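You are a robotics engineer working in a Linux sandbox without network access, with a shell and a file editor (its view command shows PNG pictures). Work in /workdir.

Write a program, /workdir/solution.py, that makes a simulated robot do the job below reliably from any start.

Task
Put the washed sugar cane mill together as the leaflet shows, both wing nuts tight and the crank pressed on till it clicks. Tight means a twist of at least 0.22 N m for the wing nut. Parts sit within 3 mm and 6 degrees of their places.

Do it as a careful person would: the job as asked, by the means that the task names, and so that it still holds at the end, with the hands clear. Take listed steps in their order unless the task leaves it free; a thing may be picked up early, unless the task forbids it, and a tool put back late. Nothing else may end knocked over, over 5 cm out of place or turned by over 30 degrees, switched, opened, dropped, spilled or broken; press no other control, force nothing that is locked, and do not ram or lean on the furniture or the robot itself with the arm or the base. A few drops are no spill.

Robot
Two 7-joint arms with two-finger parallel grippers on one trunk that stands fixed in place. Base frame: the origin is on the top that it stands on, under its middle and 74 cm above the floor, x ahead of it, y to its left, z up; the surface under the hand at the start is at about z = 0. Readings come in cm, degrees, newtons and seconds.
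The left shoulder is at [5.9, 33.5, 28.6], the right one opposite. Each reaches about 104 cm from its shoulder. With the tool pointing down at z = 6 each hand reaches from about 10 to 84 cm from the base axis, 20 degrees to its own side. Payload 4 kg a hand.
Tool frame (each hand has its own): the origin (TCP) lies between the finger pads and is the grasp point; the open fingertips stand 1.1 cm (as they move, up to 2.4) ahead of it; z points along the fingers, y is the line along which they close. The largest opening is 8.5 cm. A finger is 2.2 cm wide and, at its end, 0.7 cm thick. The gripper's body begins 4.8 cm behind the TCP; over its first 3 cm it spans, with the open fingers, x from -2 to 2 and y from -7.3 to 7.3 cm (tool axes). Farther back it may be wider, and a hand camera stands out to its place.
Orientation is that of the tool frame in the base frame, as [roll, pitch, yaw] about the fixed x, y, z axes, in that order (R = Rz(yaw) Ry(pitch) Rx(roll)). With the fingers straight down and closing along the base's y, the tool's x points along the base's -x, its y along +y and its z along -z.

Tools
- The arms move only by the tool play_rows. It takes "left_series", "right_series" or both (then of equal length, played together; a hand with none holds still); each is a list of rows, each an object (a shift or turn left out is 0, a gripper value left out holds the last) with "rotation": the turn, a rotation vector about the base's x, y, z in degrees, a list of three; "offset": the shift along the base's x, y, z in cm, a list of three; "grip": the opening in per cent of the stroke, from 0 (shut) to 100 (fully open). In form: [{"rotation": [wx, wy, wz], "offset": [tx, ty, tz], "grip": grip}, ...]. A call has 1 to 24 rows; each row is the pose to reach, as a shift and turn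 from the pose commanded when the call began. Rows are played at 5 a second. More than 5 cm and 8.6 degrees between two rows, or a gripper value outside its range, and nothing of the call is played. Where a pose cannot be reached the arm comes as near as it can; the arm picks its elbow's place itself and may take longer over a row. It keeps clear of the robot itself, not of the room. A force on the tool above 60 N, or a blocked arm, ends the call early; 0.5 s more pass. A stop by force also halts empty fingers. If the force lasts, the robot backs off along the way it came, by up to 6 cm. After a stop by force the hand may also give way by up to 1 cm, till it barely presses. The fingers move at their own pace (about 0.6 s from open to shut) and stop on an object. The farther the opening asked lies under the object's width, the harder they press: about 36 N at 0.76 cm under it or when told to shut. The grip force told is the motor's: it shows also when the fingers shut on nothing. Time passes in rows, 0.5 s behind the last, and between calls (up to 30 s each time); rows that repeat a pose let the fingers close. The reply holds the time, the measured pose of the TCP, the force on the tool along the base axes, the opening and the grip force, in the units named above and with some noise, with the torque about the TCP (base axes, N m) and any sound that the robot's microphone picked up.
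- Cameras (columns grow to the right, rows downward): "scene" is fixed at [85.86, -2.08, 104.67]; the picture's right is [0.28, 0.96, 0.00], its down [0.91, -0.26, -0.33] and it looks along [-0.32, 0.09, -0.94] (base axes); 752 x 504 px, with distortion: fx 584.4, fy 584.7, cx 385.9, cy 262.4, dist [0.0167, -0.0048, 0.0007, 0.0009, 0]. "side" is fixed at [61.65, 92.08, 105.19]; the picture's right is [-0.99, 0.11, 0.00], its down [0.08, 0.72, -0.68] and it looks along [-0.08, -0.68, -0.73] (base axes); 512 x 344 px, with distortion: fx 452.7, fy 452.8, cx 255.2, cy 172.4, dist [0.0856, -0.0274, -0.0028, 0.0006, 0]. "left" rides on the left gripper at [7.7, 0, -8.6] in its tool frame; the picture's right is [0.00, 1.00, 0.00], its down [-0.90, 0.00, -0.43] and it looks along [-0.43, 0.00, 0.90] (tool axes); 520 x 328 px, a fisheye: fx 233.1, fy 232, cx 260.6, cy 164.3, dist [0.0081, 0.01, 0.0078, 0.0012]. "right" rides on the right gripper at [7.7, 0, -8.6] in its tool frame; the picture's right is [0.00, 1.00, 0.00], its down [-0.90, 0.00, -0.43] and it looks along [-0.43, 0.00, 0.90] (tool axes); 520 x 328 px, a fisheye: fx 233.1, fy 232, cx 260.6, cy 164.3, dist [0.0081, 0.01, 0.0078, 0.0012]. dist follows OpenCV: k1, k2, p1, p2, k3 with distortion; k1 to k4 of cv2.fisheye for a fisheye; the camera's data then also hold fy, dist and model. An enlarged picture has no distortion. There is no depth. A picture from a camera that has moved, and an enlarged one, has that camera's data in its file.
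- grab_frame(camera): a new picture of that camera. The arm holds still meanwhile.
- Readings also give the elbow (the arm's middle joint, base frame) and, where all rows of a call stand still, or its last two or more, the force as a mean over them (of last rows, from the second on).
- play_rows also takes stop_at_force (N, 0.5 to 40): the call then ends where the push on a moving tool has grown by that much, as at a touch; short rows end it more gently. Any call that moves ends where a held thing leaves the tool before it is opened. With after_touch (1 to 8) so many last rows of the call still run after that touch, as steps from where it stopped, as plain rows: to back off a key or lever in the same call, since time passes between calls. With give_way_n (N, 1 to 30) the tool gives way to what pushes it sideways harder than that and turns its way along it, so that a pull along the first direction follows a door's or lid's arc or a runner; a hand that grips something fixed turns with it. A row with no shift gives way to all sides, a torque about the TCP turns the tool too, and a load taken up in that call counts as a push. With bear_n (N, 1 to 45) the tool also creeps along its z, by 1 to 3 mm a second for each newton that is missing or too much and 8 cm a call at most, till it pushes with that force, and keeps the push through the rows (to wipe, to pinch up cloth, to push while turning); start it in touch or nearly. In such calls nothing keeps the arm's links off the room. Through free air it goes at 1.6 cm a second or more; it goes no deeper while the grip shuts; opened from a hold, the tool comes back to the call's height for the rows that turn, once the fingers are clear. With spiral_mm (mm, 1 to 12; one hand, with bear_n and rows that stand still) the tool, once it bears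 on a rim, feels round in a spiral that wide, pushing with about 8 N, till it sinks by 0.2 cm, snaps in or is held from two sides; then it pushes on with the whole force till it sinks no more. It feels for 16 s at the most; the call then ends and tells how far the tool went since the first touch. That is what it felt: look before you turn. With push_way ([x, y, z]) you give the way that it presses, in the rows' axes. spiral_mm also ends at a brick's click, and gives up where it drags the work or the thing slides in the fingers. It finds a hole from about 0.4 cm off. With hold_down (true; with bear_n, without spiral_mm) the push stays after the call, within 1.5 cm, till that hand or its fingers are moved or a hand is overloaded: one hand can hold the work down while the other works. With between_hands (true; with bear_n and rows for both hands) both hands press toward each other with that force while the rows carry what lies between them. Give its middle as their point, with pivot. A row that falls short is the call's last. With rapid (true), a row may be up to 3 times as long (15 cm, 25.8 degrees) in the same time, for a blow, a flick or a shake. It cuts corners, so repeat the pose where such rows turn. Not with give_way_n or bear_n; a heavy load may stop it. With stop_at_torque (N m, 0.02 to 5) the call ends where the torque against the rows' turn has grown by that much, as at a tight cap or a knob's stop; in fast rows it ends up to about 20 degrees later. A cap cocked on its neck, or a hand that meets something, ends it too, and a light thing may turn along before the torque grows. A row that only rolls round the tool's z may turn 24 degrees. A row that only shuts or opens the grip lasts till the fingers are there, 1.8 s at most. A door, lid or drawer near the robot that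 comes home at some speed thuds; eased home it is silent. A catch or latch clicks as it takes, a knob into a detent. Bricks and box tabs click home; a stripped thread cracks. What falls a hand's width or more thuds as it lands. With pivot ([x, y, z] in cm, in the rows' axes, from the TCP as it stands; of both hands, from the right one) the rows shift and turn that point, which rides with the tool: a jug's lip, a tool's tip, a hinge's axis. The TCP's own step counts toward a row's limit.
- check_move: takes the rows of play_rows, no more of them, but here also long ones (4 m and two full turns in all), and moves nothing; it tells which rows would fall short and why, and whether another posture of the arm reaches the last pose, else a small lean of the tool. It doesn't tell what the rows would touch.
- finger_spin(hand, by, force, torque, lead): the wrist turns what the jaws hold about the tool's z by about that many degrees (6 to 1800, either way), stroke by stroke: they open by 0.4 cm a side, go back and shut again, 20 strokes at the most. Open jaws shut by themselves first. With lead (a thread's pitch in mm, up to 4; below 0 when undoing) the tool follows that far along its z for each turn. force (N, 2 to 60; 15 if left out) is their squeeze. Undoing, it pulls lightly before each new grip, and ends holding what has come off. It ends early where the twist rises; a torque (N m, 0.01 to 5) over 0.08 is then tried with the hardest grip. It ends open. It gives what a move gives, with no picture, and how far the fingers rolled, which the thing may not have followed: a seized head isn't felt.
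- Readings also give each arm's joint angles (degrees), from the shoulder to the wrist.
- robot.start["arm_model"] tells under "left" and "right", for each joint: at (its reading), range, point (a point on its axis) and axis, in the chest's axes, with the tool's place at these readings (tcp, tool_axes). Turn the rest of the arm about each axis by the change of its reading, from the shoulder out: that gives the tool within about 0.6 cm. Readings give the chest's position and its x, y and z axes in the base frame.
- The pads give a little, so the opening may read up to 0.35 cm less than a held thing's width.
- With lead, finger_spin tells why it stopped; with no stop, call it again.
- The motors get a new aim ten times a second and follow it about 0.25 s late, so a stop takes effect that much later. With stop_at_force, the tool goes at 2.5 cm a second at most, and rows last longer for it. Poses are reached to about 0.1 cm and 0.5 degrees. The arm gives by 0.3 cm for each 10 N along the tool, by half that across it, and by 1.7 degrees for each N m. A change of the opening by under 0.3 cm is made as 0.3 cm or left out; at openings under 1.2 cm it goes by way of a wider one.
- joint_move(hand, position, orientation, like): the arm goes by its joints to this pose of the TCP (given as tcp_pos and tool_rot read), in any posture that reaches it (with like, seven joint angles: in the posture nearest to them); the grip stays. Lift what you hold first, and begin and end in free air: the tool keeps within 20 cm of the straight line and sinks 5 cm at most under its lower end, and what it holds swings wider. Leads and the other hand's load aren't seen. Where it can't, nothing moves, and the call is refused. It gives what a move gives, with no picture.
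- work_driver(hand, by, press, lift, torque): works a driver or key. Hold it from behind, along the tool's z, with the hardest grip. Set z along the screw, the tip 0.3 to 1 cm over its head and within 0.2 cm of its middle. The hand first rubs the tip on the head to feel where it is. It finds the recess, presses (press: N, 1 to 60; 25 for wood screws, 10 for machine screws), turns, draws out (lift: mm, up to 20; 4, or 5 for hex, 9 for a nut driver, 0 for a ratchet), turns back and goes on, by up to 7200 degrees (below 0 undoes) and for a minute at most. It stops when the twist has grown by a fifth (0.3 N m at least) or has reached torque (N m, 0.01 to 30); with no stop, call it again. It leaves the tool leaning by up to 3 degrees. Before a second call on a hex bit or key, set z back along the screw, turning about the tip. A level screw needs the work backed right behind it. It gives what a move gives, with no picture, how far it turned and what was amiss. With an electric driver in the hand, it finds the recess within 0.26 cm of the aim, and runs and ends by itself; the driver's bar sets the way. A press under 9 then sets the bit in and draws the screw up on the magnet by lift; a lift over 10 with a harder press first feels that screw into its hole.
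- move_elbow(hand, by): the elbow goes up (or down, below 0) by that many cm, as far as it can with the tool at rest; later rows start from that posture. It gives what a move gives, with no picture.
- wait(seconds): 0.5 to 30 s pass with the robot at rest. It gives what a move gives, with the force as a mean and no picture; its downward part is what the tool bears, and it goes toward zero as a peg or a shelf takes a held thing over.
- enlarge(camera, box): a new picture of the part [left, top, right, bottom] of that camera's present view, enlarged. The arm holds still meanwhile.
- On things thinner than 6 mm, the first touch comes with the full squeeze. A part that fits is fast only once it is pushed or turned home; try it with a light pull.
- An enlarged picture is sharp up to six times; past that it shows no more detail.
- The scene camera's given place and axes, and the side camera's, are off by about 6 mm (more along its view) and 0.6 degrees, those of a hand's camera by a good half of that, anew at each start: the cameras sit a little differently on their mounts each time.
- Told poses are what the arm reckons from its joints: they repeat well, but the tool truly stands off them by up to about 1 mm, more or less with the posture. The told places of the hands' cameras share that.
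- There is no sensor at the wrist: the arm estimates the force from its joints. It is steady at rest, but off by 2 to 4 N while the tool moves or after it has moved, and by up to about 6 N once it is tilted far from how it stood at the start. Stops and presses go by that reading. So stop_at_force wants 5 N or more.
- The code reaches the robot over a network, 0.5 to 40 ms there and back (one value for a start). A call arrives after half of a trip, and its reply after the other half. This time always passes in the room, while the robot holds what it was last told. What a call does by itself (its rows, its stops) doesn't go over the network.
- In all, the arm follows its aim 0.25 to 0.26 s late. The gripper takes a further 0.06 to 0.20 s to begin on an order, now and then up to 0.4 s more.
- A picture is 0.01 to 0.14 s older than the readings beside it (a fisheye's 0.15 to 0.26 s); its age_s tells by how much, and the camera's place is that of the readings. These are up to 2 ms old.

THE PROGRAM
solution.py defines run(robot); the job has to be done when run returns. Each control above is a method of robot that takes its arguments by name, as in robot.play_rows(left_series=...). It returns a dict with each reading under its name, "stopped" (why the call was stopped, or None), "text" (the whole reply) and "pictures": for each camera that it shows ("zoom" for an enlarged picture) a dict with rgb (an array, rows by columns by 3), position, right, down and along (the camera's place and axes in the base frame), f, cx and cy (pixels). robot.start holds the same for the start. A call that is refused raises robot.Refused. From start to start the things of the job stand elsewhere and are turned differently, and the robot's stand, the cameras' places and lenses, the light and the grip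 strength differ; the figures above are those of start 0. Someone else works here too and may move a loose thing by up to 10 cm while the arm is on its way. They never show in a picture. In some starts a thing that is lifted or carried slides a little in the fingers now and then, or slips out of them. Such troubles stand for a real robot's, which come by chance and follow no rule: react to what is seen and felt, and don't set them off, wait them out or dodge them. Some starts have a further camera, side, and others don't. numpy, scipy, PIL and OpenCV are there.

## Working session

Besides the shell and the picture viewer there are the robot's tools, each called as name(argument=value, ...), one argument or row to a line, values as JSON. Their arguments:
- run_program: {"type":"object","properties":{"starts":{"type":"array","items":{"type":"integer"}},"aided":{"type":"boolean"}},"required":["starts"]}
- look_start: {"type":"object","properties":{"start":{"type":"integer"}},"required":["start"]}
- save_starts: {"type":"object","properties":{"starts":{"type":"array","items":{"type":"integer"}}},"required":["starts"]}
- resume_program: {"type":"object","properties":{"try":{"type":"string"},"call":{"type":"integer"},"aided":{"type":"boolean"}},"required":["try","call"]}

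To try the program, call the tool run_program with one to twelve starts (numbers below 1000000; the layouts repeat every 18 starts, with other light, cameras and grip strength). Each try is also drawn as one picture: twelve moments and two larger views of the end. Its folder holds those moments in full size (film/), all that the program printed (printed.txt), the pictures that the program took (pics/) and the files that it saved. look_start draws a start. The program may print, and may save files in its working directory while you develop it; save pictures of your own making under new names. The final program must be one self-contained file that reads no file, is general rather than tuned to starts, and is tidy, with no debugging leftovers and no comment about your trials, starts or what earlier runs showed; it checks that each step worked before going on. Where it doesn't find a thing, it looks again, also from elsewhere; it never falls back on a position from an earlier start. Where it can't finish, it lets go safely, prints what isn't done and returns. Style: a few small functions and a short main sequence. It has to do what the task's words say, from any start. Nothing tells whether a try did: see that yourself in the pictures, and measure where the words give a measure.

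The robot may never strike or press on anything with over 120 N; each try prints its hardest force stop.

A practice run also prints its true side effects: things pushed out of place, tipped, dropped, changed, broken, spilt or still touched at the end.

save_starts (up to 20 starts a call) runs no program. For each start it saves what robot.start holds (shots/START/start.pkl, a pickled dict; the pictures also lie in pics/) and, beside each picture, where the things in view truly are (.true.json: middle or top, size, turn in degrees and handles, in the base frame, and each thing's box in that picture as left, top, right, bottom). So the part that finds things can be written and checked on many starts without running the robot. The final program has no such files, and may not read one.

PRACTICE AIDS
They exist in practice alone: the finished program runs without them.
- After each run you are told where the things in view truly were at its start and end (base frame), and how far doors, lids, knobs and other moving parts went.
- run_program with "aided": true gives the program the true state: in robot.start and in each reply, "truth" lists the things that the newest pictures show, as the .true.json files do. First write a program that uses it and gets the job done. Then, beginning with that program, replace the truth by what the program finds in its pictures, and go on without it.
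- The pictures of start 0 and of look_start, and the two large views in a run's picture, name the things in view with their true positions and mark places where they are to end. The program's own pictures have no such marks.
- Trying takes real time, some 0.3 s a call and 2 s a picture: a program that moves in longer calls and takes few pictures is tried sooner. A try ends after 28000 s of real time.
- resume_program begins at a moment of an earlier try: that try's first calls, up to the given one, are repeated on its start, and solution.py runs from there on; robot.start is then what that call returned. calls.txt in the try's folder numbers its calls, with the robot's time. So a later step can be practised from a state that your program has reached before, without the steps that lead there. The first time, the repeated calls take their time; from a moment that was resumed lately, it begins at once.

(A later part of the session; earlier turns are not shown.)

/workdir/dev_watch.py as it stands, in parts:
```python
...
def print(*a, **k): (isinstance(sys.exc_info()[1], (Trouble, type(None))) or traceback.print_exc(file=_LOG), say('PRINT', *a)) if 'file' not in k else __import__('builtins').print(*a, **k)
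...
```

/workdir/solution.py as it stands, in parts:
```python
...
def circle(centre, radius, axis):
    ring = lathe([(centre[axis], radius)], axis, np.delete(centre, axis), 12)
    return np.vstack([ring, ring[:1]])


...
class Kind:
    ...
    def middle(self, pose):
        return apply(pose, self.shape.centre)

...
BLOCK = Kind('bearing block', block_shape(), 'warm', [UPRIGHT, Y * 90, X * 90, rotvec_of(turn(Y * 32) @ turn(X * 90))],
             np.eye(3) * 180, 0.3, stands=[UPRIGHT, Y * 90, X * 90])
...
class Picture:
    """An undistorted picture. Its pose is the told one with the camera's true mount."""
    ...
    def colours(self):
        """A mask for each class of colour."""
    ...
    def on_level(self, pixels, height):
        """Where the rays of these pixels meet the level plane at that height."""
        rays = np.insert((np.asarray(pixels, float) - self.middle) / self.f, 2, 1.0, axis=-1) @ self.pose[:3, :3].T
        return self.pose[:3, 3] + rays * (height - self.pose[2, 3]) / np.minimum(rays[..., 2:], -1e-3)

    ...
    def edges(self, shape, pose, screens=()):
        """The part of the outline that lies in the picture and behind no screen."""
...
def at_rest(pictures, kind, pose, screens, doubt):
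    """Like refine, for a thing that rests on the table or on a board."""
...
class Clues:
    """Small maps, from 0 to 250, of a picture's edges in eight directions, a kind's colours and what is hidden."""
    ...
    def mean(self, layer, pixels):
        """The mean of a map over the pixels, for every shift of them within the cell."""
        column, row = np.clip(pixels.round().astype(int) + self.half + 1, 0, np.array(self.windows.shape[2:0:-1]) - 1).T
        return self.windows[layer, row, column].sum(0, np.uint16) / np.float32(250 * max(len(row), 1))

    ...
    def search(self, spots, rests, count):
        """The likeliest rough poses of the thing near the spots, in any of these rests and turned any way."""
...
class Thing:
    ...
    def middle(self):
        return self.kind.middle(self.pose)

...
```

View /tmp/a.png

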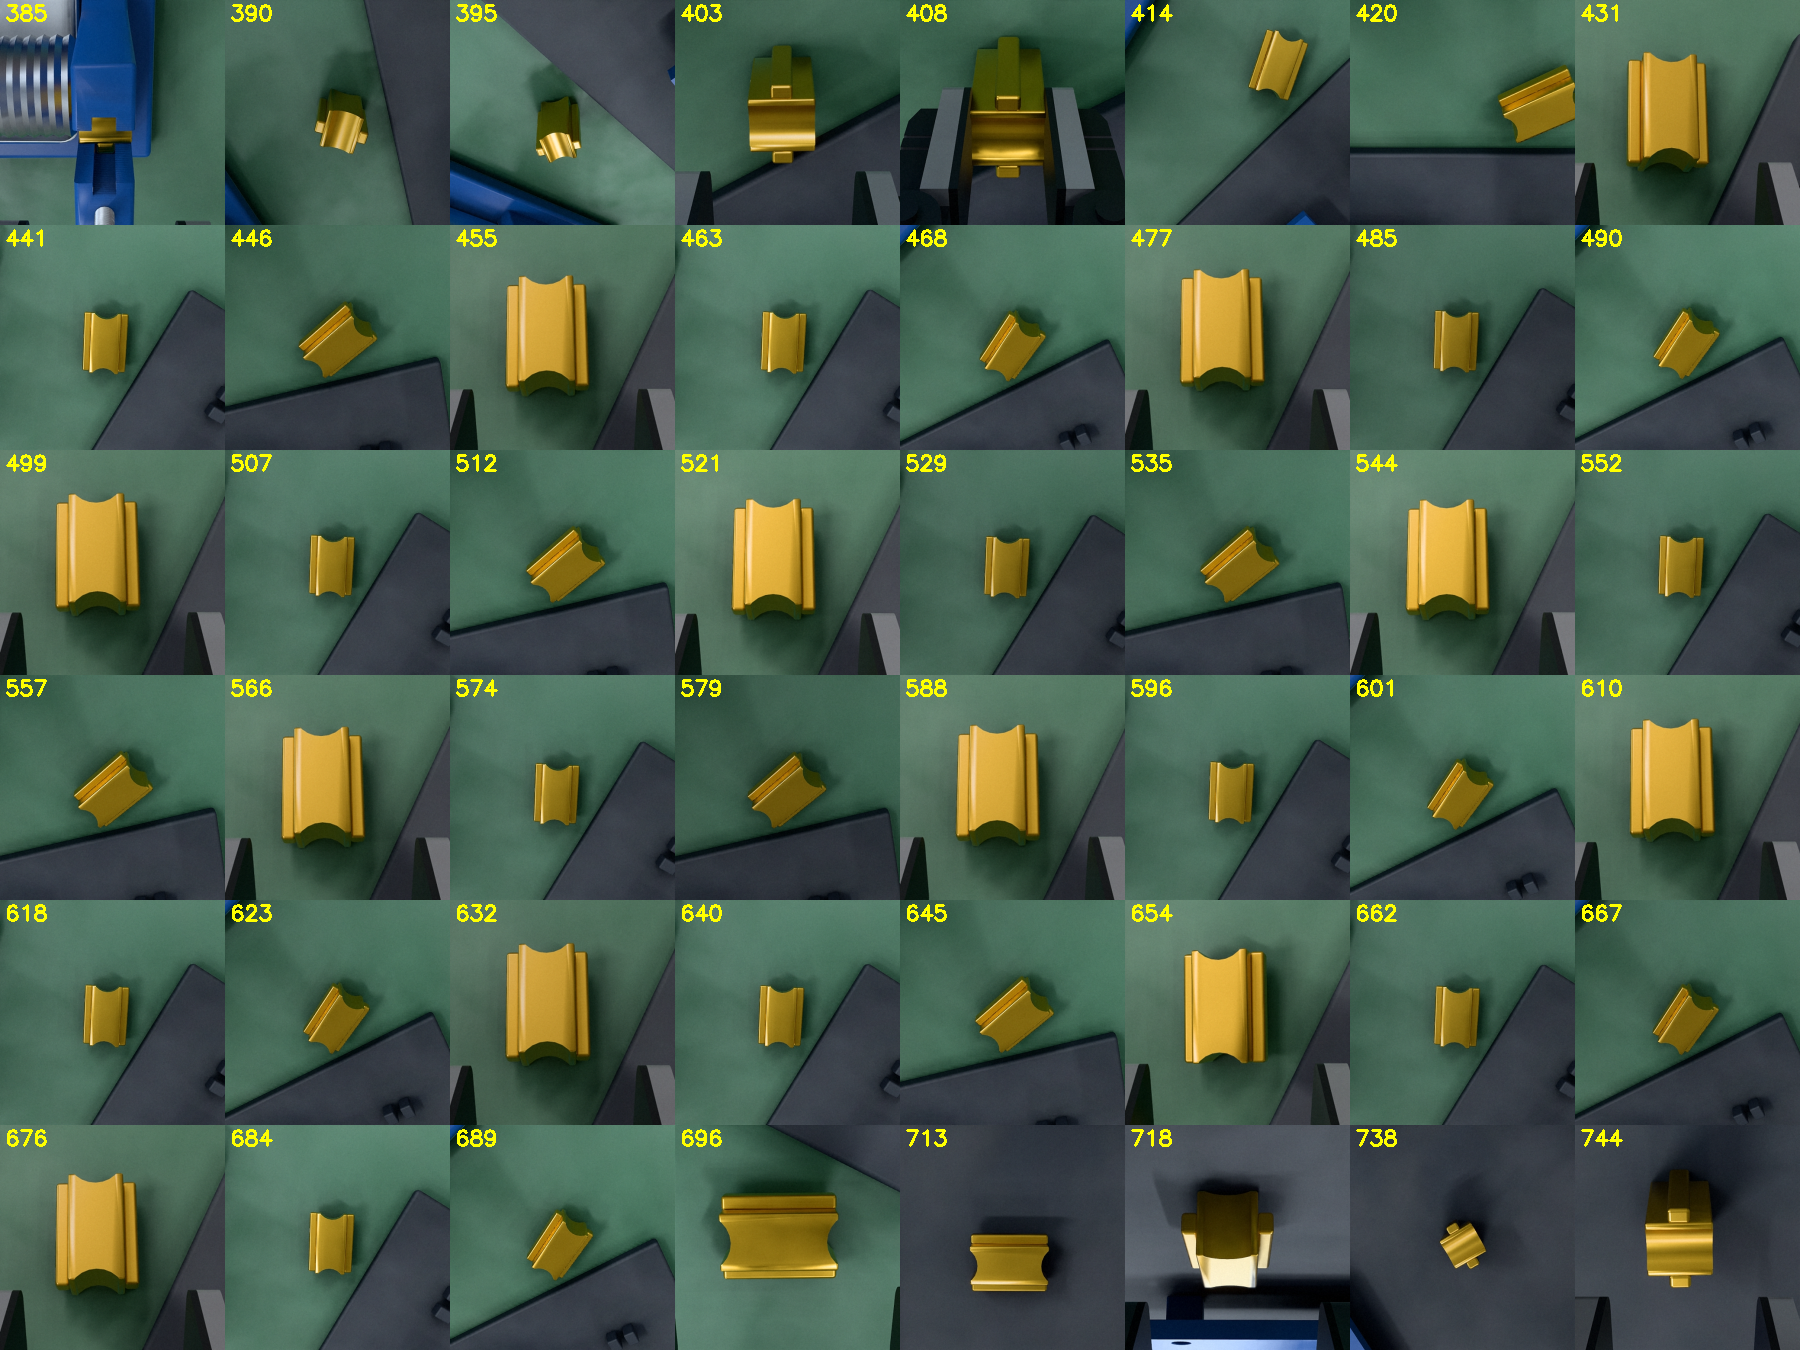

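```bash
cd /workdir && grep -n "misses" solution.py; sed -n 1236,1458p solution.py; ls; ls src* 2>/dev/null
```

```text
586:        def misses(trial):
591:        left = misses(scaled)
592:        slopes = np.array([misses(scaled + step) - left for step in np.eye(len(spread)) * 0.01]).T * 100
921:        self.scene_mount, self.misses, self.frame_moved = np.eye(4), [], False
1312:    if any(within(gap(tool @ turn(Z * flip), miss), 0.5, 8) for miss in bench.misses for flip in (0, 180)):
1455:    bench.misses.clear()
1545:        bench.misses.append(pose @ grip.pose)
1553:        bench.misses.append(tool)


# ---------------------------------------------------------------- ways to hold and to carry the parts

STAND_OFF = 4.5
Carry = collections.namedtuple('Carry', 'cost grip start end onward', defaults=[None])


class Grip:
    """The tool's pose in a part's own axes, the part's width there, and whether it can be fitted so.

    The open fingers are wider than the part by spare; told to shut so far, they may miss its width by play.
    The fingertips aim deeper by press, so as to graze the table.
    """

    def __init__(self, pose, width, final=False, cost=0, spare=1.2, play=0.35, press=0.0, shut=0.0):
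        self.pose, self.width, self.final, self.cost, self.play = pose, width, final, cost, play
        self.opening, self.press, self.shut = min(8.4, width + spare), press, shut

    def fits(self, width):
        """Whether fingers that have shut to this width hold the part."""
        return width > self.shut + EMPTY and abs(width + 0.1 - self.width) < self.play


def grips(point, closing, approach, width, bite, leans=(0,), final=False, cost=0, **more):
    """Grips whose fingertips reach by bite past a point. They lean about the line of closing, the best first."""
    return [Grip(axes(point, side * closing, apply(turn(closing * lean), approach)) @ shift(z=bite - fingertip(width)),
                 width, final, cost + abs(lean - leans[0]), **more) for lean in leans for side in SIDES]


LEANS = (0, 12, -12, 25, -25)
GRIPS = {
    PAN: grips((0, -7.45, 2.2), Y, -Z, 0.3, 1.15, (0,), True) + grips((0, -7.45, 2.2), Y, -Z, 0.3, 0.9, LEANS, True, 10)
    + grips((0, 7.45, 2.2), Y, -Z, 0.3, 1.2, LEANS) + grips((0, -7.45, 2.2), Y, -Z, 0.3, 1.2, LEANS)
    + grips((4.05, 0, 2.2), X, -Z, 0.3, 1.2, LEANS) + grips((-4.05, 0, 2.2), X, -Z, 0.3, 1.2, LEANS),
    SIEVE: grips((0, 0, 4.2), Y, -Z, 0.3, 1.4, LEANS, True) + grips((0, 0, 1.9), X, -Y, 7.4, 0.13, press=0.3, shut=6.9),
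    LOWER: grips((0, 0, 0), Y, -Z, 3.9, 0.9, LEANS, True),
    DRIVE: grips((0.3, 0, 0), Y, -Z, 3.95, 0.9, LEANS, True),
    BLOCK: grips((0, 0, 1.6), X, -Z, 1.8, 1.0, (0,), True) + grips((0, 0, 1.6), X, -Z, 1.8, 1.5, LEANS)
    + grips((0, 0, 0), Y, -X, 2.38, 0.0, (-45, -30, -60)) + grips((0, 0, 0), X, -Y, 1.8, 0.0, (45, 30, 60)),
    PLATE: grips((0, 0, 0.4), Y, -Z, 5.6, 0.8, LEANS, True) + grips((5.2, 0, -0.95), X, Z, 1.6, 0.1, (30, 45))
    + grips((4.8, 2.8, 0.4), Z, -Y, 0.8, 1.7, (0,)) + grips((-4.8, 2.8, 0.4), Z, -Y, 0.8, 1.7, (0,)),
    NUT: grips((0, 0, 2.2), Y, -Z, 0.35, 0.8, (0,), True) + grips((0, 0, 1.1), Z, -Y, 2.15, 0.65, LEANS, play=0.7),
    CRANK: grips((1.61, 0, -2.8), X, -Y, 0.82, 0.5, (0, -15), True, spare=0.6)
    + grips((1.61, 0, -2.8), X, Y, 0.82, 0.65, (0, 15), True)
    + grips((4.8, 0, -7.5), Z, Y, 2.6, 0.5, (45, 30, 60, 0, -30))
    + grips((4.8, 0, -7.5), Z, -Y, 2.6, 0.5, (-45, -30, -60, 0, 30)),
}
# A lying nut is held by its wing tips and tipped about the rim of its hub, to a slant from which it settles upright.
WING_TIPS = grips((0, -0.76, 1.5), X, -Y, 3.55, 0, press=0.15, shut=3.15)
TIPPING = [shift(y=-0.76) @ turn(X * -angle) @ shift(y=0.76) for angle in range(0, 61, 6)]


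def pinches(thing):
    """Rough grips, good only for moving the thing to a better place. The best catch its widest points well."""
    pose, found = thing.kind.level(thing.pose), []
    along = axes(thing.middle, pose[:3, np.abs(pose[2, :3]).argmin()], -Z)
    for yaw, lean, lift in itertools.product(range(0, 360, 15), (0, 15, -15, 30, -30), (0.05, 0.45, 0.9)):
        tool = along @ turn(Z * yaw) @ turn(Y * lean)
        tool = shift(z=thing.corners[:, 2].min() + lift + 1.1 * abs(tool[2, 0]) - tool[2, 3]) @ tool
        points = apply(inv(tool) @ thing.pose, thing.shape.skin)
        caught, near = (points[(np.abs(points[:, 0]) < 1.1 + more) & (points[:, 2] < more), 1] for more in (-0.2, 0.3))
        if len(caught) and 0.2 < np.ptp(near) < 7.5:
            width = np.ptp(near)
            tool = tool @ shift(0, (near.min() + near.max()) / 2, -fingertip(width))
            cost = 30 * width + 100 * (width - np.ptp(caught) + lift) + abs(lean)
            found.append(Grip(inv(pose) @ tool, width, False, cost, 1.5, 2.0))
    return found


def awkwardness(bench, arm, thing, pose, grip, least_room=0.1):
    """What it costs the arm to hold the thing at this pose with this grip; inf if it can't."""
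    tool = pose @ grip.pose
    back, lean = tool @ shift(z=-STAND_OFF), tilt_of(tool[:3, 2], -Z)
    if lean > 91 or min(arm.slack(tool), arm.slack(back), arm.slack(shift(z=5) @ tool)) < 3:
        return np.inf
    if any(within(gap(tool @ turn(Z * flip), miss), 0.5, 8) for miss in bench.misses for flip in (0, 180)):
        return np.inf
    boards = bench.all_of(*BOARDS)
    floors, others = [(board.shape, board.pose) for board in boards], bench.placed(thing, *boards)
    hands = [gripper(tool, grip.width), gripper(tool, grip.opening), gripper(back, grip.opening)]
    if any(min(lowest(*piece) for piece in hand) < -0.2 or clearance(hand, floors, 0.0) < -0.2 for hand in hands[:2]):
        return np.inf
    room = min(clearance(hand + arm.body(tool, 0)[:2], others + bench.fixtures[:1], 1.5) for hand in hands)
    snags = clearance(gripper(shift(z=0.5) @ tool, grip.opening)[:1], floors, 0.15) < 0.15
    posture = arm.posture(tool)
    strain = max(0, 25 - arm.slack(tool)) + 0.05 * abs(posture[5]) + 0.1 * abs(posture[3])
    return np.inf if room < least_room else grip.cost + 0.5 * lean + strain + 15 / room + 50 * snags


def ways(bench, arm, thing, among, *poses):
    """For each of these grips that is possible at one of the poses, its least cost and the pose that gives it."""
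    variants = [variant for pose in poses for variant in thing.kind.variants(pose)]
    costs = {grip: min(((awkwardness(bench, arm, thing, variant, grip), variant) for variant in variants),
                       key=lambda pair: pair[0]) for grip in among}
    return {grip: pair for grip, pair in costs.items() if pair[0] < np.inf}


def cheapest(carries):
    return min([Carry(np.inf, None, None, None), *carries], key=lambda carry: carry.cost)


def best_carry(first, second, more=0.0):
    """The cheapest carry with a grip that two sets of ways share; more is added to its cost."""
    return cheapest(Carry(first[grip][0] + second[grip][0] + more, grip, first[grip][1], second[grip][1])
                    for grip in first if grip in second)


def tipping(start, end):
    """The poses of a lying nut that is turned on the spot and then tipped to its end pose."""
    turned = end @ inv(TIPPING[-1])
    return between(start, turned, 1, 8)[:-1] + [turned @ step for step in TIPPING]


def tippings(bench, arm, thing, pose, yaws=(0,), least_room=0.8):
    """The carries with which the arm can stand up a nut that lies at this pose on a level place, far from the edge."""
    if thing.kind is not NUT or abs(pose[2, 2]) > 0.1 or bench.from_edge(pose[:3, 3]) < 9:
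        return
    lying = axes(pose[:3, 3], Z, pose[:3, 2])
    if np.ptp([bench.level(point) for point in around(apply(lying, [-Z, 2 * Z]), 0.8 + least_room)]) > 0:
        return
    for grip, yaw in itertools.product(WING_TIPS, yaws):
        end = lying @ turn(Y * yaw) @ TIPPING[-1]
        way = tipping(lying, end)[::-1]
        if (end @ grip.pose)[2, 0] > 0 and all(arm.slack(step @ grip.pose) > 3 for step in way):
            cost = max(awkwardness(bench, arm, thing, step, grip, least_room) for step in (*way[::4], lying))
            yield Carry(cost + 0.1 * abs(yaw), grip, lying, end)


def free_spots(bench, thing, giver, taker, size=1):
    """Places on the table or on a board that one arm reaches and where the other works easily, the best first.

    They are bare as far around as the thing reaches, times size.
    """
    heights = np.full((400, 400), -1.0, np.float32)
    solids = [np.c_[bench.table, np.zeros(len(bench.table))]]
    solids += [apply(pose, solid) for shape, pose in bench.placed(thing) + bench.fixtures for solid in shape.solids]
    for solid in sorted(solids, key=lambda corners: corners[:, 2].max()):
        outline = cv2.convexHull((solid[:, 1::-1] * 2 + 200).round().astype(np.int32))
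        cv2.fillConvexPoly(heights, outline, solid[:, 2].max())
    on_table, on_board, inside = (cv2.distanceTransform(np.uint8(mask), cv2.DIST_L2, 5) / 2 for mask in
                                  (np.abs(heights) < 0.1, np.abs(heights - BOARD_TOP) < 0.1, heights >= 0))
    room = on_table + on_board
    places = np.dstack([*(np.indices(heights.shape) - 200) / 2, heights])
    reach = {hand: np.linalg.norm((places - hand.shoulder)[..., :2], axis=2) for hand in bench.arms}
    far = np.linalg.norm(places - thing.middle, axis=2)
    merits = (6 * np.minimum(room - thing.shape.radius, 6) + 2 * np.minimum(inside, 22) - np.abs(reach[taker] - 48)
              - np.maximum(reach[giver] - 64, 0) - (1 if thing.kind is NUT else 0.3) * far)
    merits[(room < size * thing.shape.radius + 1) | (places[..., 0] < 15) | (np.minimum(*reach.values()) < 27)
           | (reach[taker] > 70) | (reach[giver] > 80)] = -np.inf
    spots = []
    while len(spots) < (12 if thing.kind is NUT else 4) and merits.max() > -np.inf:
        spots.append(places.reshape(-1, 3)[merits.argmax()])
        merits[np.linalg.norm(places - spots[-1], axis=2) < 8] = -np.inf
    return spots


def handovers(bench, giver, thing, holds, fits):
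    """The carries of a flat part that is held the wrong way to where the other hand can take it the right way.

    A sieve can't be stood on the table, so it has to go on from there to one of that hand's fits.
    """
    taker, wrong = bench.other(giver), [grip for grip in holds if not grip.final and thing.kind in (SIEVE, PLATE)]
    spots = [spot for spot in table_spots(bench, 10, (48, 0), 20) if wrong and bench.from_edge(spot) > 10
             and clearance([(thing.shape, shift(*spot))], [(FRAME.shape, bench.frame.pose)]) == 3]
    for spot, yaw, slant in itertools.product(spots, range(0, 360, 30), (75, 50)):
        pose = shift(*spot + 22 * Z) @ turn(Z * yaw) @ turn(X * slant)
        first = best_carry(holds, ways(bench, giver, thing, wrong, pose))
        takes = ways(bench, taker, thing, [grip for grip in GRIPS[thing.kind] if grip.final and first.grip], pose)
        onward = best_carry(takes, fits if thing.kind is SIEVE else takes)
        if not onward.grip:
            continue
        body, tool = giver.body(first.end @ first.grip.pose, first.grip.opening), onward.start @ onward.grip.pose
        if all(clearance(body, taker.body(tool @ shift(z=-back), onward.grip.opening), 6) >= 0.8 + back / 5
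               for back in range(0, 21, 5)):
            yield first._replace(cost=first.cost + onward.cost + gap(pose, thing.pose)[0], onward=onward)


def plan(bench, thing, goals, fitters):
    """(arm, carry, whether it is the last) for the first of the fewest carries that get the thing to a goal,
    by a fitter, or that get a lying nut upright. Failing that, the carry ends nowhere: any bare place will do."""
    kind = thing.kind
    arms = bench.nearest_first(thing.middle)
    takes = {arm: ways(bench, arm, thing, GRIPS[kind], thing.pose) for arm in arms}
    fits = {arm: ways(bench, arm, thing, [grip for grip in GRIPS[kind] if grip.final and arm in fitters], *goals)
            for arm in arms}

    def last_carry(arm, pose, holds, *freedom):
        return cheapest([best_carry(holds, fits[arm]), *tippings(bench, arm, thing, pose, *freedom)])

    @functools.lru_cache(None)
    def stopovers(fitter, spot):
        """The thing's poses at a spot, and what it costs to get on from each in one carry, in two and at all."""
        poses = [shift(*spot) @ turn(Z * yaw) @ rest for rest in kind.stands for yaw in range(0, 360, 30)]
        stops = [ways(bench, fitter, thing, GRIPS[kind], pose) for pose in poses]
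        one = [last_carry(fitter, pose, stop).cost for pose, stop in zip(poses, stops)]
        two = [min(best_carry(stop, other, more).cost for other, more in zip(stops, one)) for stop in stops]
        return poses, one, two, [0] * len(poses)

    for arm in arms:
        carry = cheapest([last_carry(arm, thing.pose, takes[arm], range(-160, 161, 20), 0.3),
                          *handovers(bench, arm, thing, takes[arm], fits[bench.other(arm)])])
        if carry.grip:
            return arm, carry, True
    for (further, rough), arm, fitter in itertools.product(((1, False), (2, False), (2, True), (3, False)), arms,
                                                           [arm for arm in arms if fits[arm]]):
        if rough:
            more = ways(bench, arm, thing, pinches(thing), thing.pose)
            takes[arm].update(sorted(more.items(), key=lambda item: item[1][0])[:16])
        spots = [stopovers(fitter, tuple(spot)) for spot in free_spots(bench, thing, arm, fitter) if takes[arm]]
        carry = cheapest(best_carry(takes[arm], ways(bench, arm, thing, takes[arm], pose), more + 8 * rank)
                         for rank, stops in enumerate(spots)
                         for pose, more in zip(stops[0], stops[further]) if more < np.inf)
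        if carry.grip:
            return arm, carry, False
    for arm in arms:
        carry = cheapest(Carry(cost, grip, pose, NOWHERE) for grip, (cost, pose) in takes[arm].items())
        if carry.grip:
            return arm, carry, False
    bench.misses.clear()
    raise Trouble(f'no hand has a grip for the {kind.name}')


__pycache__
benches
build.py
d0000_001_<genexpr>.jpg
d0000_002_<genexpr>.jpg
d0000_003_<genexpr>.jpg
d0000_004_<genexpr>.jpg
d0000_005_<genexpr>.jpg
d0000_006_<genexpr>.jpg
d0000_007_<genexpr>.jpg
d0000_008_<genexpr>.jpg
d0000_009_<genexpr>.jpg
d0000_010_<genexpr>.jpg
d0000_011_<genexpr>.jpg
d0000_012_<genexpr>.jpg
d0000_013_<genexpr>.jpg
d0000_014_<genexpr>.jpg
d0000_015_<genexpr>.jpg
dev_tail.py
dev_watch.py
devlib.py
explib.py
f001.pkl
f002.pkl
f003.pkl
f004.pkl
f005.pkl
f006.pkl
f007.pkl
f008.pkl
f009.pkl
f010.pkl
f011.pkl
f012.pkl
f013.pkl
f014.pkl
f015.pkl
figs.py
fitframe.py
fitparts.py
frame_fit.pkl
lg.sh
log.txt
m_all.py
m_beside.py
m_drop.py
m_nuts.py
m_one.py
m_pinch.py
m_plate.py
meas.py
mk_ck.py
mkbench.py
mont.py
offline.py
old
pics
pics.py
runs
sheet.py
shots
solution.py
src
start0
stats.py
sum.sh
t_cal.py
t_cal2.py
t_cal3.py
t_cal4.py
t_cal5.py
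t_drops.py
t_gripped.py
t_hand.py
t_held.py
t_merit.py
t_parts.py
t_plan.py
t_plate.py
t_shares.py
t_sim.py
t_survey.py
t_tilts.py
t_tips.py
th.sh
tr.py
a_geometry.py
b_shapes.py
c_vision.py
d_arm.py
e_bench.py
f_plans.py
g_handling.py
h_steps.py
i_main.py
```

```bash
cd /workdir && sed -n 292,303p solution.py; sed -n 385,566p solution.py; sed -n 1058,1100p solution.py; cat runs/066_start203/pics/455_zoom.json
```

```text
def block_shape():
    across = np.linspace(-1, 1, 7)
    hollow = list(zip(across * 0.61, 1.6 - 0.27 * (1 - across ** 2)))
    slices = [prism([(y, end * z) for y, z in pair for end in SIDES], 0, (-0.9, 0.9))
              for pair in zip(hollow, hollow[1:])]
    cheeks = [box((-0.9, 0.9), (side * 0.58, side * 0.8), (-1.6, 1.6), 0.07) for side in SIDES]
    ribs = [box((-0.29, 0.29), (side * 0.65, side * 1.19), (-1.6, 1.6), 0.07) for side in SIDES]
    return Shape([], slices + cheeks + ribs, spacing=0.08)


UPRIGHT = 0 * Z
TILTS = [tilt * apply(turn(Z * 360 * k / count), X) for tilt in range(0, 181, 20)
         for count in [max(1, round(18 * np.sin(np.radians(tilt))))] for k in range(count)]


class Kind:
    """A kind of thing: its shape, its colours, the ways it rests and the turns that leave it the same.

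    wobble is by how many degrees it may be off a rest; rolls is the axis that it rolls about when it lies;
    stands are the ways to set it down, if these aren't just its rests. Slants are all the ways it may lie
    when it leans on something low, upside down only if it flips.
    """

    def __init__(self, name, shape, colours, rests=(UPRIGHT,), same=(), wobble=0.01, rolls=None, stands=None,
                 flips=True):
        self.name, self.shape, self.colours, self.wobble, self.rolls = name, shape, colours.split(), wobble, rolls
        self.same = [np.eye(4)] + [turn(rotvec) for rotvec in same]
        self.rests, self.stands, slants = ([grounded(shape, turn(rotvec) @ shift(*-shape.centre)) for rotvec in rotvecs]
                                           for rotvecs in (rests, stands or rests, TILTS))
        self.slants = [pose for pose in slants if self.middle(pose)[2] < self.middle(self.rests[0])[2] + 1.3
                       and (flips or pose[2, 2] > -0.4)]

    def middle(self, pose):
        return apply(pose, self.shape.centre)

    def can_roll(self, pose):
        return self.rolls is not None and abs(pose[2, :3] @ self.rolls) < 0.3

    def level(self, pose):
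        """The pose of a lying round thing without its roll."""
        if not self.can_roll(pose):
            return pose
        across, up = (pose[2, :3] @ np.roll(self.rolls, k) for k in (1, 2))
        return pose @ turn(self.rolls * -np.degrees(np.arctan(across / up)))

    def variants(self, pose):
        """The poses in which the thing is as good as at this one."""
        return [self.level(pose) @ same for same in self.same]

    def nearest(self, pose, like):
        """The variant of a pose that is turned most like another pose."""
        return min(self.variants(pose), key=lambda variant: gap(variant, like)[1])

    def gap(self, a, b):
        """Distance and angle between two poses of this kind."""
        return gap(self.nearest(a, self.level(b)), self.level(b))


ROLLS = [X * 12, X * -12, X * 25, X * -25]
FRAME = Kind('frame', frame_shape(), 'blue')
LEAFLET = Kind('leaflet', leaflet_shape(), 'light')
WIDE_BOARD = Kind('wide board', board_shape(13, 12, 1.8, itertools.product((2.9, 8.1), (-8.1, -6.9))), 'dark',
                  same=[Z * 180])
LONG_BOARD = Kind('long board', board_shape(11.5, 15, 1.6, itertools.product((-3.9, 2.1), (2.0, 5.4, 9.4, 12.9)),
                                            [(7.6, -3.8), (7.6, -10.8)]), 'dark', same=[Z * 180])
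PAN = Kind('juice pan', pan_shape(), 'light', wobble=2, flips=False)
SIEVE = Kind('sieve', sieve_shape(), 'light', [UPRIGHT, X * 90], [Z * 180], stands=[X * 90], flips=False)
LOWER = Kind('lower roller', roller_shape(1.95, [(-6.3, 0.75), (6.3, 0.75)]), 'light', same=[Z * 180, *ROLLS], rolls=X)
DRIVE = Kind('drive roller', drive_shape(), 'light', same=ROLLS, rolls=X)
BLOCK = Kind('bearing block', block_shape(), 'warm', [UPRIGHT, Y * 90, X * 90, rotvec_of(turn(Y * 32) @ turn(X * 90))],
             np.eye(3) * 180, 0.3, stands=[UPRIGHT, Y * 90, X * 90])
PLATE = Kind('top plate', plate_shape(), 'blue', [UPRIGHT, X * 36, X * 90, X * 180], [Z * 180], 2, stands=[UPRIGHT])
NUT = Kind('wing nut', nut_shape(), 'light', [UPRIGHT, X * 90, X * 121, X * 180, Y * 49], [Z * 180], 1,
           rolls=Z, stands=[UPRIGHT, X * 90])
CRANK = Kind('crank', crank_shape(), 'blue warm', [X * 90, X * -90, Y * -80.3], wobble=1)
BOARDS = (LONG_BOARD, WIDE_BOARD)
PARTS = (PLATE, CRANK, BLOCK, BLOCK, PAN, DRIVE, LOWER, NUT, NUT, SIEVE)


# ---------------------------------------------------------------- fitting shapes to pictures


class Picture:
    """An undistorted picture. Its pose is the told one with the camera's true mount."""

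    def __init__(self, data, mount, screens=()):
        self.data, self.mount, self.screens = data, mount, list(screens)
        self.told = axes(data['position'], data['down'], data['along'])
        self.f, self.middle = data['f'], np.array([data['cx'], data['cy']])
        self.size = np.array(data['rgb'].shape[1::-1])

    @property
    def pose(self):
        return self.told @ self.mount

    def channels(self):
        return (cv2.GaussianBlur(channel.astype(np.float32), (0, 0), 0.8) for channel in cv2.split(self.data['rgb']))

    def layers(self):
        """Brightness and two hues, in which edges show alike."""
        red, green, blue = self.channels()
        total = red + green + blue
        return cv2.merge([np.sqrt(total / 3 + 4) * 0.1, *((hue - green) * 1.5 / (total + 40) for hue in (blue, red))])

    def colours(self):
        """A mask for each class of colour."""
        red, green, blue = (channel + 12 for channel in self.channels())
        masks = {'blue': (blue > 1.2 * green) & (blue > 1.55 * red), 'warm': (red > 1.4 * blue) & (red > green),
                 'green': (green > 1.03 * np.maximum(red, blue)) & (green ** 2 > 1.3 * red * blue)}
        grey = ~(masks['blue'] | masks['warm'] | masks['green'])
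        table = np.median(green[masks['green']]) if masks['green'].mean() > 0.02 else 130
        light = np.clip((green / table - 0.65) / 0.25, 0, 1).astype(np.float16)
        return {**masks, 'light': grey * light, 'dark': grey * (1 - light)}

    def grain(self, point):
        """How many cm a pixel spans at this point."""
        return np.linalg.norm(self.pose[:3, 3] - point) / self.f

    def shrunk(self, scale):
        if scale >= 1:
            return self
        rgb = cv2.resize(self.data['rgb'], None, fx=scale, fy=scale, interpolation=cv2.INTER_AREA)
        cx, cy = (self.middle + 0.5) * scale - 0.5
        return Picture({**self.data, 'rgb': rgb, 'f': self.f * scale, 'cx': cx, 'cy': cy}, self.mount, self.screens)

    def cropped(self, points, margin):
        """The part of the picture that reaches by margin pixels beyond these points."""
        pixels = self.project(points)
        left, top = np.clip(pixels.min(0) - margin, 0, self.size - 100).astype(int)
        right, bottom = np.clip(pixels.max(0) + margin, (left + 100, top + 100), self.size).astype(int)
        rgb, (cx, cy) = self.data['rgb'][top:bottom, left:right], self.middle - (left, top)
        return Picture({**self.data, 'rgb': rgb, 'cx': cx, 'cy': cy}, self.mount, self.screens)

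    def project(self, points, pose=None):
        local = apply(inv(self.pose if pose is None else pose), points)
        return local[..., :2] / np.maximum(local[..., 2:], 0.1) * self.f + self.middle

    def on_level(self, pixels, height):
        """Where the rays of these pixels meet the level plane at that height."""
        rays = np.insert((np.asarray(pixels, float) - self.middle) / self.f, 2, 1.0, axis=-1) @ self.pose[:3, :3].T
        return self.pose[:3, 3] + rays * (height - self.pose[2, 3]) / np.minimum(rays[..., 2:], -1e-3)

    def holds(self, pixels, border=3):
        return ((pixels >= border) & (pixels < self.size - 1 - border)).all(-1)

    def covered(self, placed, margin=0):
        """A mask of the pixels that these (shape, pose) cover, wider by margin pixels."""
        mask = np.zeros(self.size[::-1], np.uint8)
        for shape, pose in placed:
            for solid in shape.solids:
                ahead = apply(inv(self.pose) @ pose, solid)[:, 2] > 0.5
                if ahead.sum() > 2:
                    outline = self.project(apply(pose, solid[ahead])).clip(-1e4, 1e4).round().astype(np.int32)
                    cv2.fillConvexPoly(mask, cv2.convexHull(outline), 1)
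        return cv2.dilate(mask, np.ones((2 * int(margin) + 1,) * 2)) > 0

    def outline(self, shape, pose, most):
        """The edge points of a placed shape that face the camera: points, pixels, normals, weights."""
        eye = self.pose[:3, 3]
        points, directions, weights = shape.seen_edges(apply(inv(pose), eye), most)
        world = apply(pose, points)
        pixels = self.project(world)
        along = self.project(apply(pose, points + 0.01 * directions)) - pixels
        length = np.linalg.norm(along, axis=1) + 1e-9
        weights = weights * np.minimum(1, length * np.linalg.norm(world - eye, axis=1) / (0.01 * self.f))
        return points, pixels, along[:, ::-1] * [1, -1] / length[:, None], weights

    def edges(self, shape, pose, screens=()):
        """The part of the outline that lies in the picture and behind no screen."""
        outline = self.outline(shape, pose, 1500)
        keep = self.holds(outline[1])
        for other, place in (*self.screens, *screens):
            back = inv(place)
            keep[keep] = other.entry(apply(back, self.pose[:3, 3]), apply(back @ pose, outline[0][keep]), 0.06) > 1
        return [column[keep] for column in outline]

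    def match(self, pixels, normals, reach):
        """How far along its normal each edge point finds an edge, and how clear that edge is."""
        line = pixels[:, None] + np.arange(-reach - 2, reach + 3)[:, None] * normals[:, None]
        aside = normals[:, None, ::-1] * [1, -1]
        profile = sum(cv2.remap(self.layers, (line + k * aside).astype(np.float32), None, cv2.INTER_LINEAR,
                                borderMode=cv2.BORDER_REPLICATE) for k in (-1.5, 0, 1.5)) / 3
        slope = np.linalg.norm(profile[:, 2:] - profile[:, :-2], axis=2)
        before, here, after = slope[:, :-2], slope[:, 1:-1], slope[:, 2:]
        steps = np.arange(-reach, reach + 1)
        merit = np.where((here >= before) & (here > after), here, 0) * np.exp(-0.7 * (steps / reach) ** 2)
        row, best = np.arange(len(pixels)), merit.argmax(1)
        a, b, c = before[row, best], here[row, best], after[row, best]
        offset = steps[best] + np.clip(0.5 * (a - c) / np.minimum(a - 2 * b + c, -1e-9), -0.5, 0.5)
        return offset, np.clip((b - 0.02) / 0.06, 0, 1) * (merit[row, best] > 0)
# ---------------------------------------------------------------- finding the things

def scene_picture(bench):
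    """A sharp picture of the whole table."""
    height, width = bench.robot.start['pictures']['scene']['rgb'].shape[:2]
    boxes = [[max(0, i * width / 3 - 4), max(0, j * height / 3 - 3),
              min(width, (i + 1) * width / 3 + 4), min(height, (j + 1) * height / 3 + 3)]
             for i in range(3) for j in range(3)]
    tiles = [bench.robot.enlarge(camera='scene', box=part)['pictures']['zoom'] for part in boxes]
    return Picture(mosaic(tiles), bench.scene_mount, bench.fixtures)


def sighting(bench, pictures, kind, spots, cell, *but):
    """(merit, share of edges confirmed, pose) of what looks most like this kind near the spots.

    The first picture is searched. With a second one from elsewhere, the thing may also lean.
    """
    picture, found = pictures[0], [(0, 0, NOWHERE)]
    others = [(thing.shape, thing.pose) for thing in bench.things
              if thing not in but and (thing.kind not in BOARDS or kind in BOARDS)]
    leaflet = [(thing.shape, thing.pose) for thing in bench.all_of(LEAFLET)]
    hidden = picture.covered(others + picture.screens, 4) | picture.covered(leaflet, 2.5 / picture.grain(spots[0]))
    ground = picture.on_level(np.mgrid[:picture.size[0]:8, :picture.size[1]:8].T, 0.0)
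    beyond = np.array([[bench.from_edge(point) < 2 for point in row] for row in ground], np.uint8)
    hidden |= cv2.resize(beyond, picture.size, interpolation=cv2.INTER_NEAREST) > 0
    clues = Clues(picture, kind, np.mean(spots, 0), cell, hidden)
    tries = [(at_rest, pose) for pose in clues.search(spots, kind.rests, 6)]
    if len(pictures) > 1:
        tries += [(leaning, pose) for pose in [pose for _, pose in tries[:3]] + clues.search(spots, kind.slants, 12)]
    for settle, pose in tries:
        middle, eye = kind.middle(pose), picture.pose[:3, 3]
        rise = bench.level(middle) * (kind in PARTS)
        pose = shift(*(eye - middle) * rise / (eye - middle)[2]) @ pose
        pose, share = settle(pictures, kind, pose, others, 0.2 + kind.shape.radius / 8)
        merit = 2 * share + clues.likeness(pose, kind.shape.top(pose))[clues.half, clues.half]
        if settle is leaning:
            sunk = -min(lowest(kind.shape, pose), clearance([(kind.shape, pose)], bench.placed(*but), 0.0))
            merit -= 0.2 + max(sunk - 0.15, 0)
        found.append((merit, share, pose))
    return max(found, key=lambda result: result[0])


def table_spots(bench, step, around=(45, 0), reach=75):
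{"position": [52.72, -9.7, 17.41], "right": [0.4391, -0.8984, -0.001], "down": [-0.8463, -0.4133, -0.336], "along": [0.3015, 0.1484, -0.9418], "f": 1354.7, "cx": 261.6, "cy": 243.8, "age_s": 0.155}
```

```bash
cd /workdir && for f in runs/0[56]*/printed.txt; do n=$(grep -c "has moved" $f); [ $n -gt 0 ] && echo "$f $(grep 'has moved' $f | sort | uniq -c | tr '\n' ';')"; done; cat > /tmp/dg.py <<'E'
import sys,json,cv2,numpy as np
sys.path.insert(0,'/workdir')
from solution import *
def P(n):
    d=json.load(open(f'runs/066_start203/pics/{n}_zoom.json')); d['rgb']=cv2.imread(f'runs/066_start203/pics/{n}_zoom.png')[...,::-1].copy()
    for k in ('position','right','down','along'): d[k]=np.array(d[k])
    return Picture(d,np.eye(4))
ps={n:P(n) for n in (441,446,455,654,696)}
out=[]
for n,p in ps.items():
    m=p.colours['warm']; c=np.argwhere(m).mean(0)[::-1]; spot=p.on_level(c,0.9)
    cl=Clues(p,BLOCK,spot*[1,1,0],3,np.zeros(m.shape,bool))
    for r,rest in enumerate(BLOCK.rests):
        best=(None,-1)
        for pose in cl.search([spot*[1,1,0]],[rest],3):
            q=at_rest([p],BLOCK,pose,[],0.5); q=at_rest([p],BLOCK,q[0],[],0.15)
            if q[1]>best[1]: best=q
        if best[0] is None: continue
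        print(n,r,round(best[1],2),BLOCK.middle(best[0]).round(2),best[0][2,:3].round(2))
        im=p.data['rgb'][...,::-1].copy()
        for x in p.edges(BLOCK.shape,best[0])[1]: cv2.circle(im,tuple(x.round().astype(int)),1,(0,0,255),-1)
        im=cv2.resize(im,(400,400)); cv2.putText(im,f'{n} r{r} {best[1]:.2f}',(5,20),0,0.7,(255,255,255),2)
        if r: out.append(im)
while len(out)%5: out.append(out[0]*0)
cv2.imwrite('/tmp/a.png',np.vstack([np.hstack(out[i:i+5]) for i in range(0,len(out),5)]))
E
timeout 100 python3 /tmp/dg.py
```

```text
runs/059_start151/printed.txt       3 fit_part: the sieve has moved;
runs/059_start154/printed.txt       1 fit_part: the bearing block has moved;
runs/063_start172/printed.txt       1 fit_part: the bearing block has moved;
runs/065_start188/printed.txt       2 fit_part: the drive roller has moved;
runs/066_start203/printed.txt      12 fit_part: the bearing block has moved;
441 0 0.19 [57.36 -7.14  1.6 ] [0. 0. 1.]
441 1 0.6 [57.86 -6.86  0.92] [-1. -0.  0.]
441 2 0.37 [57.78 -6.62  1.2 ] [ 0.  1. -0.]
441 3 0.47 [57.64 -6.92  1.14] [-0.53  0.85  0.  ]
446 0 0.25 [57.42 -6.83  1.6 ] [-0. -0.  1.]
446 1 0.47 [57.62 -6.99  0.9 ] [-1. -0.  0.]
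446 2 0.45 [57.37 -6.81  1.18] [0. 1. 0.]
446 3 0.49 [57.51 -6.86  1.14] [-0.53  0.85 -0.  ]
455 0 0.2 [57.45 -6.82  1.6 ] [ 0. -0.  1.]
455 1 0.67 [57.62 -6.75  0.89] [-1.   -0.01  0.  ]
455 2 0.26 [57.49 -7.11  1.19] [0. 1. 0.]
455 3 0.56 [57.45 -6.8   1.2 ] [-0.54  0.84 -0.  ]
654 0 0.31 [57.1  -7.26  1.61] [ 0.   -0.01  1.  ]
654 1 0.73 [57.56 -6.79  0.89] [-1.  0.  0.]
654 2 0.45 [57.64 -6.93  1.19] [0. 1. 0.]
654 3 0.55 [57.51 -6.69  1.11] [-0.52  0.85  0.  ]
696 0 0.26 [57.54 -7.52  1.6 ] [-0. -0.  1.]
696 1 0.62 [57.95 -7.09  0.93] [-1. -0. -0.]
696 2 0.4 [58.04 -7.33  1.18] [-0.  1. -0.]
696 3 0.45 [57.91 -6.97  1.14] [-0.53  0.85 -0.  ]
```

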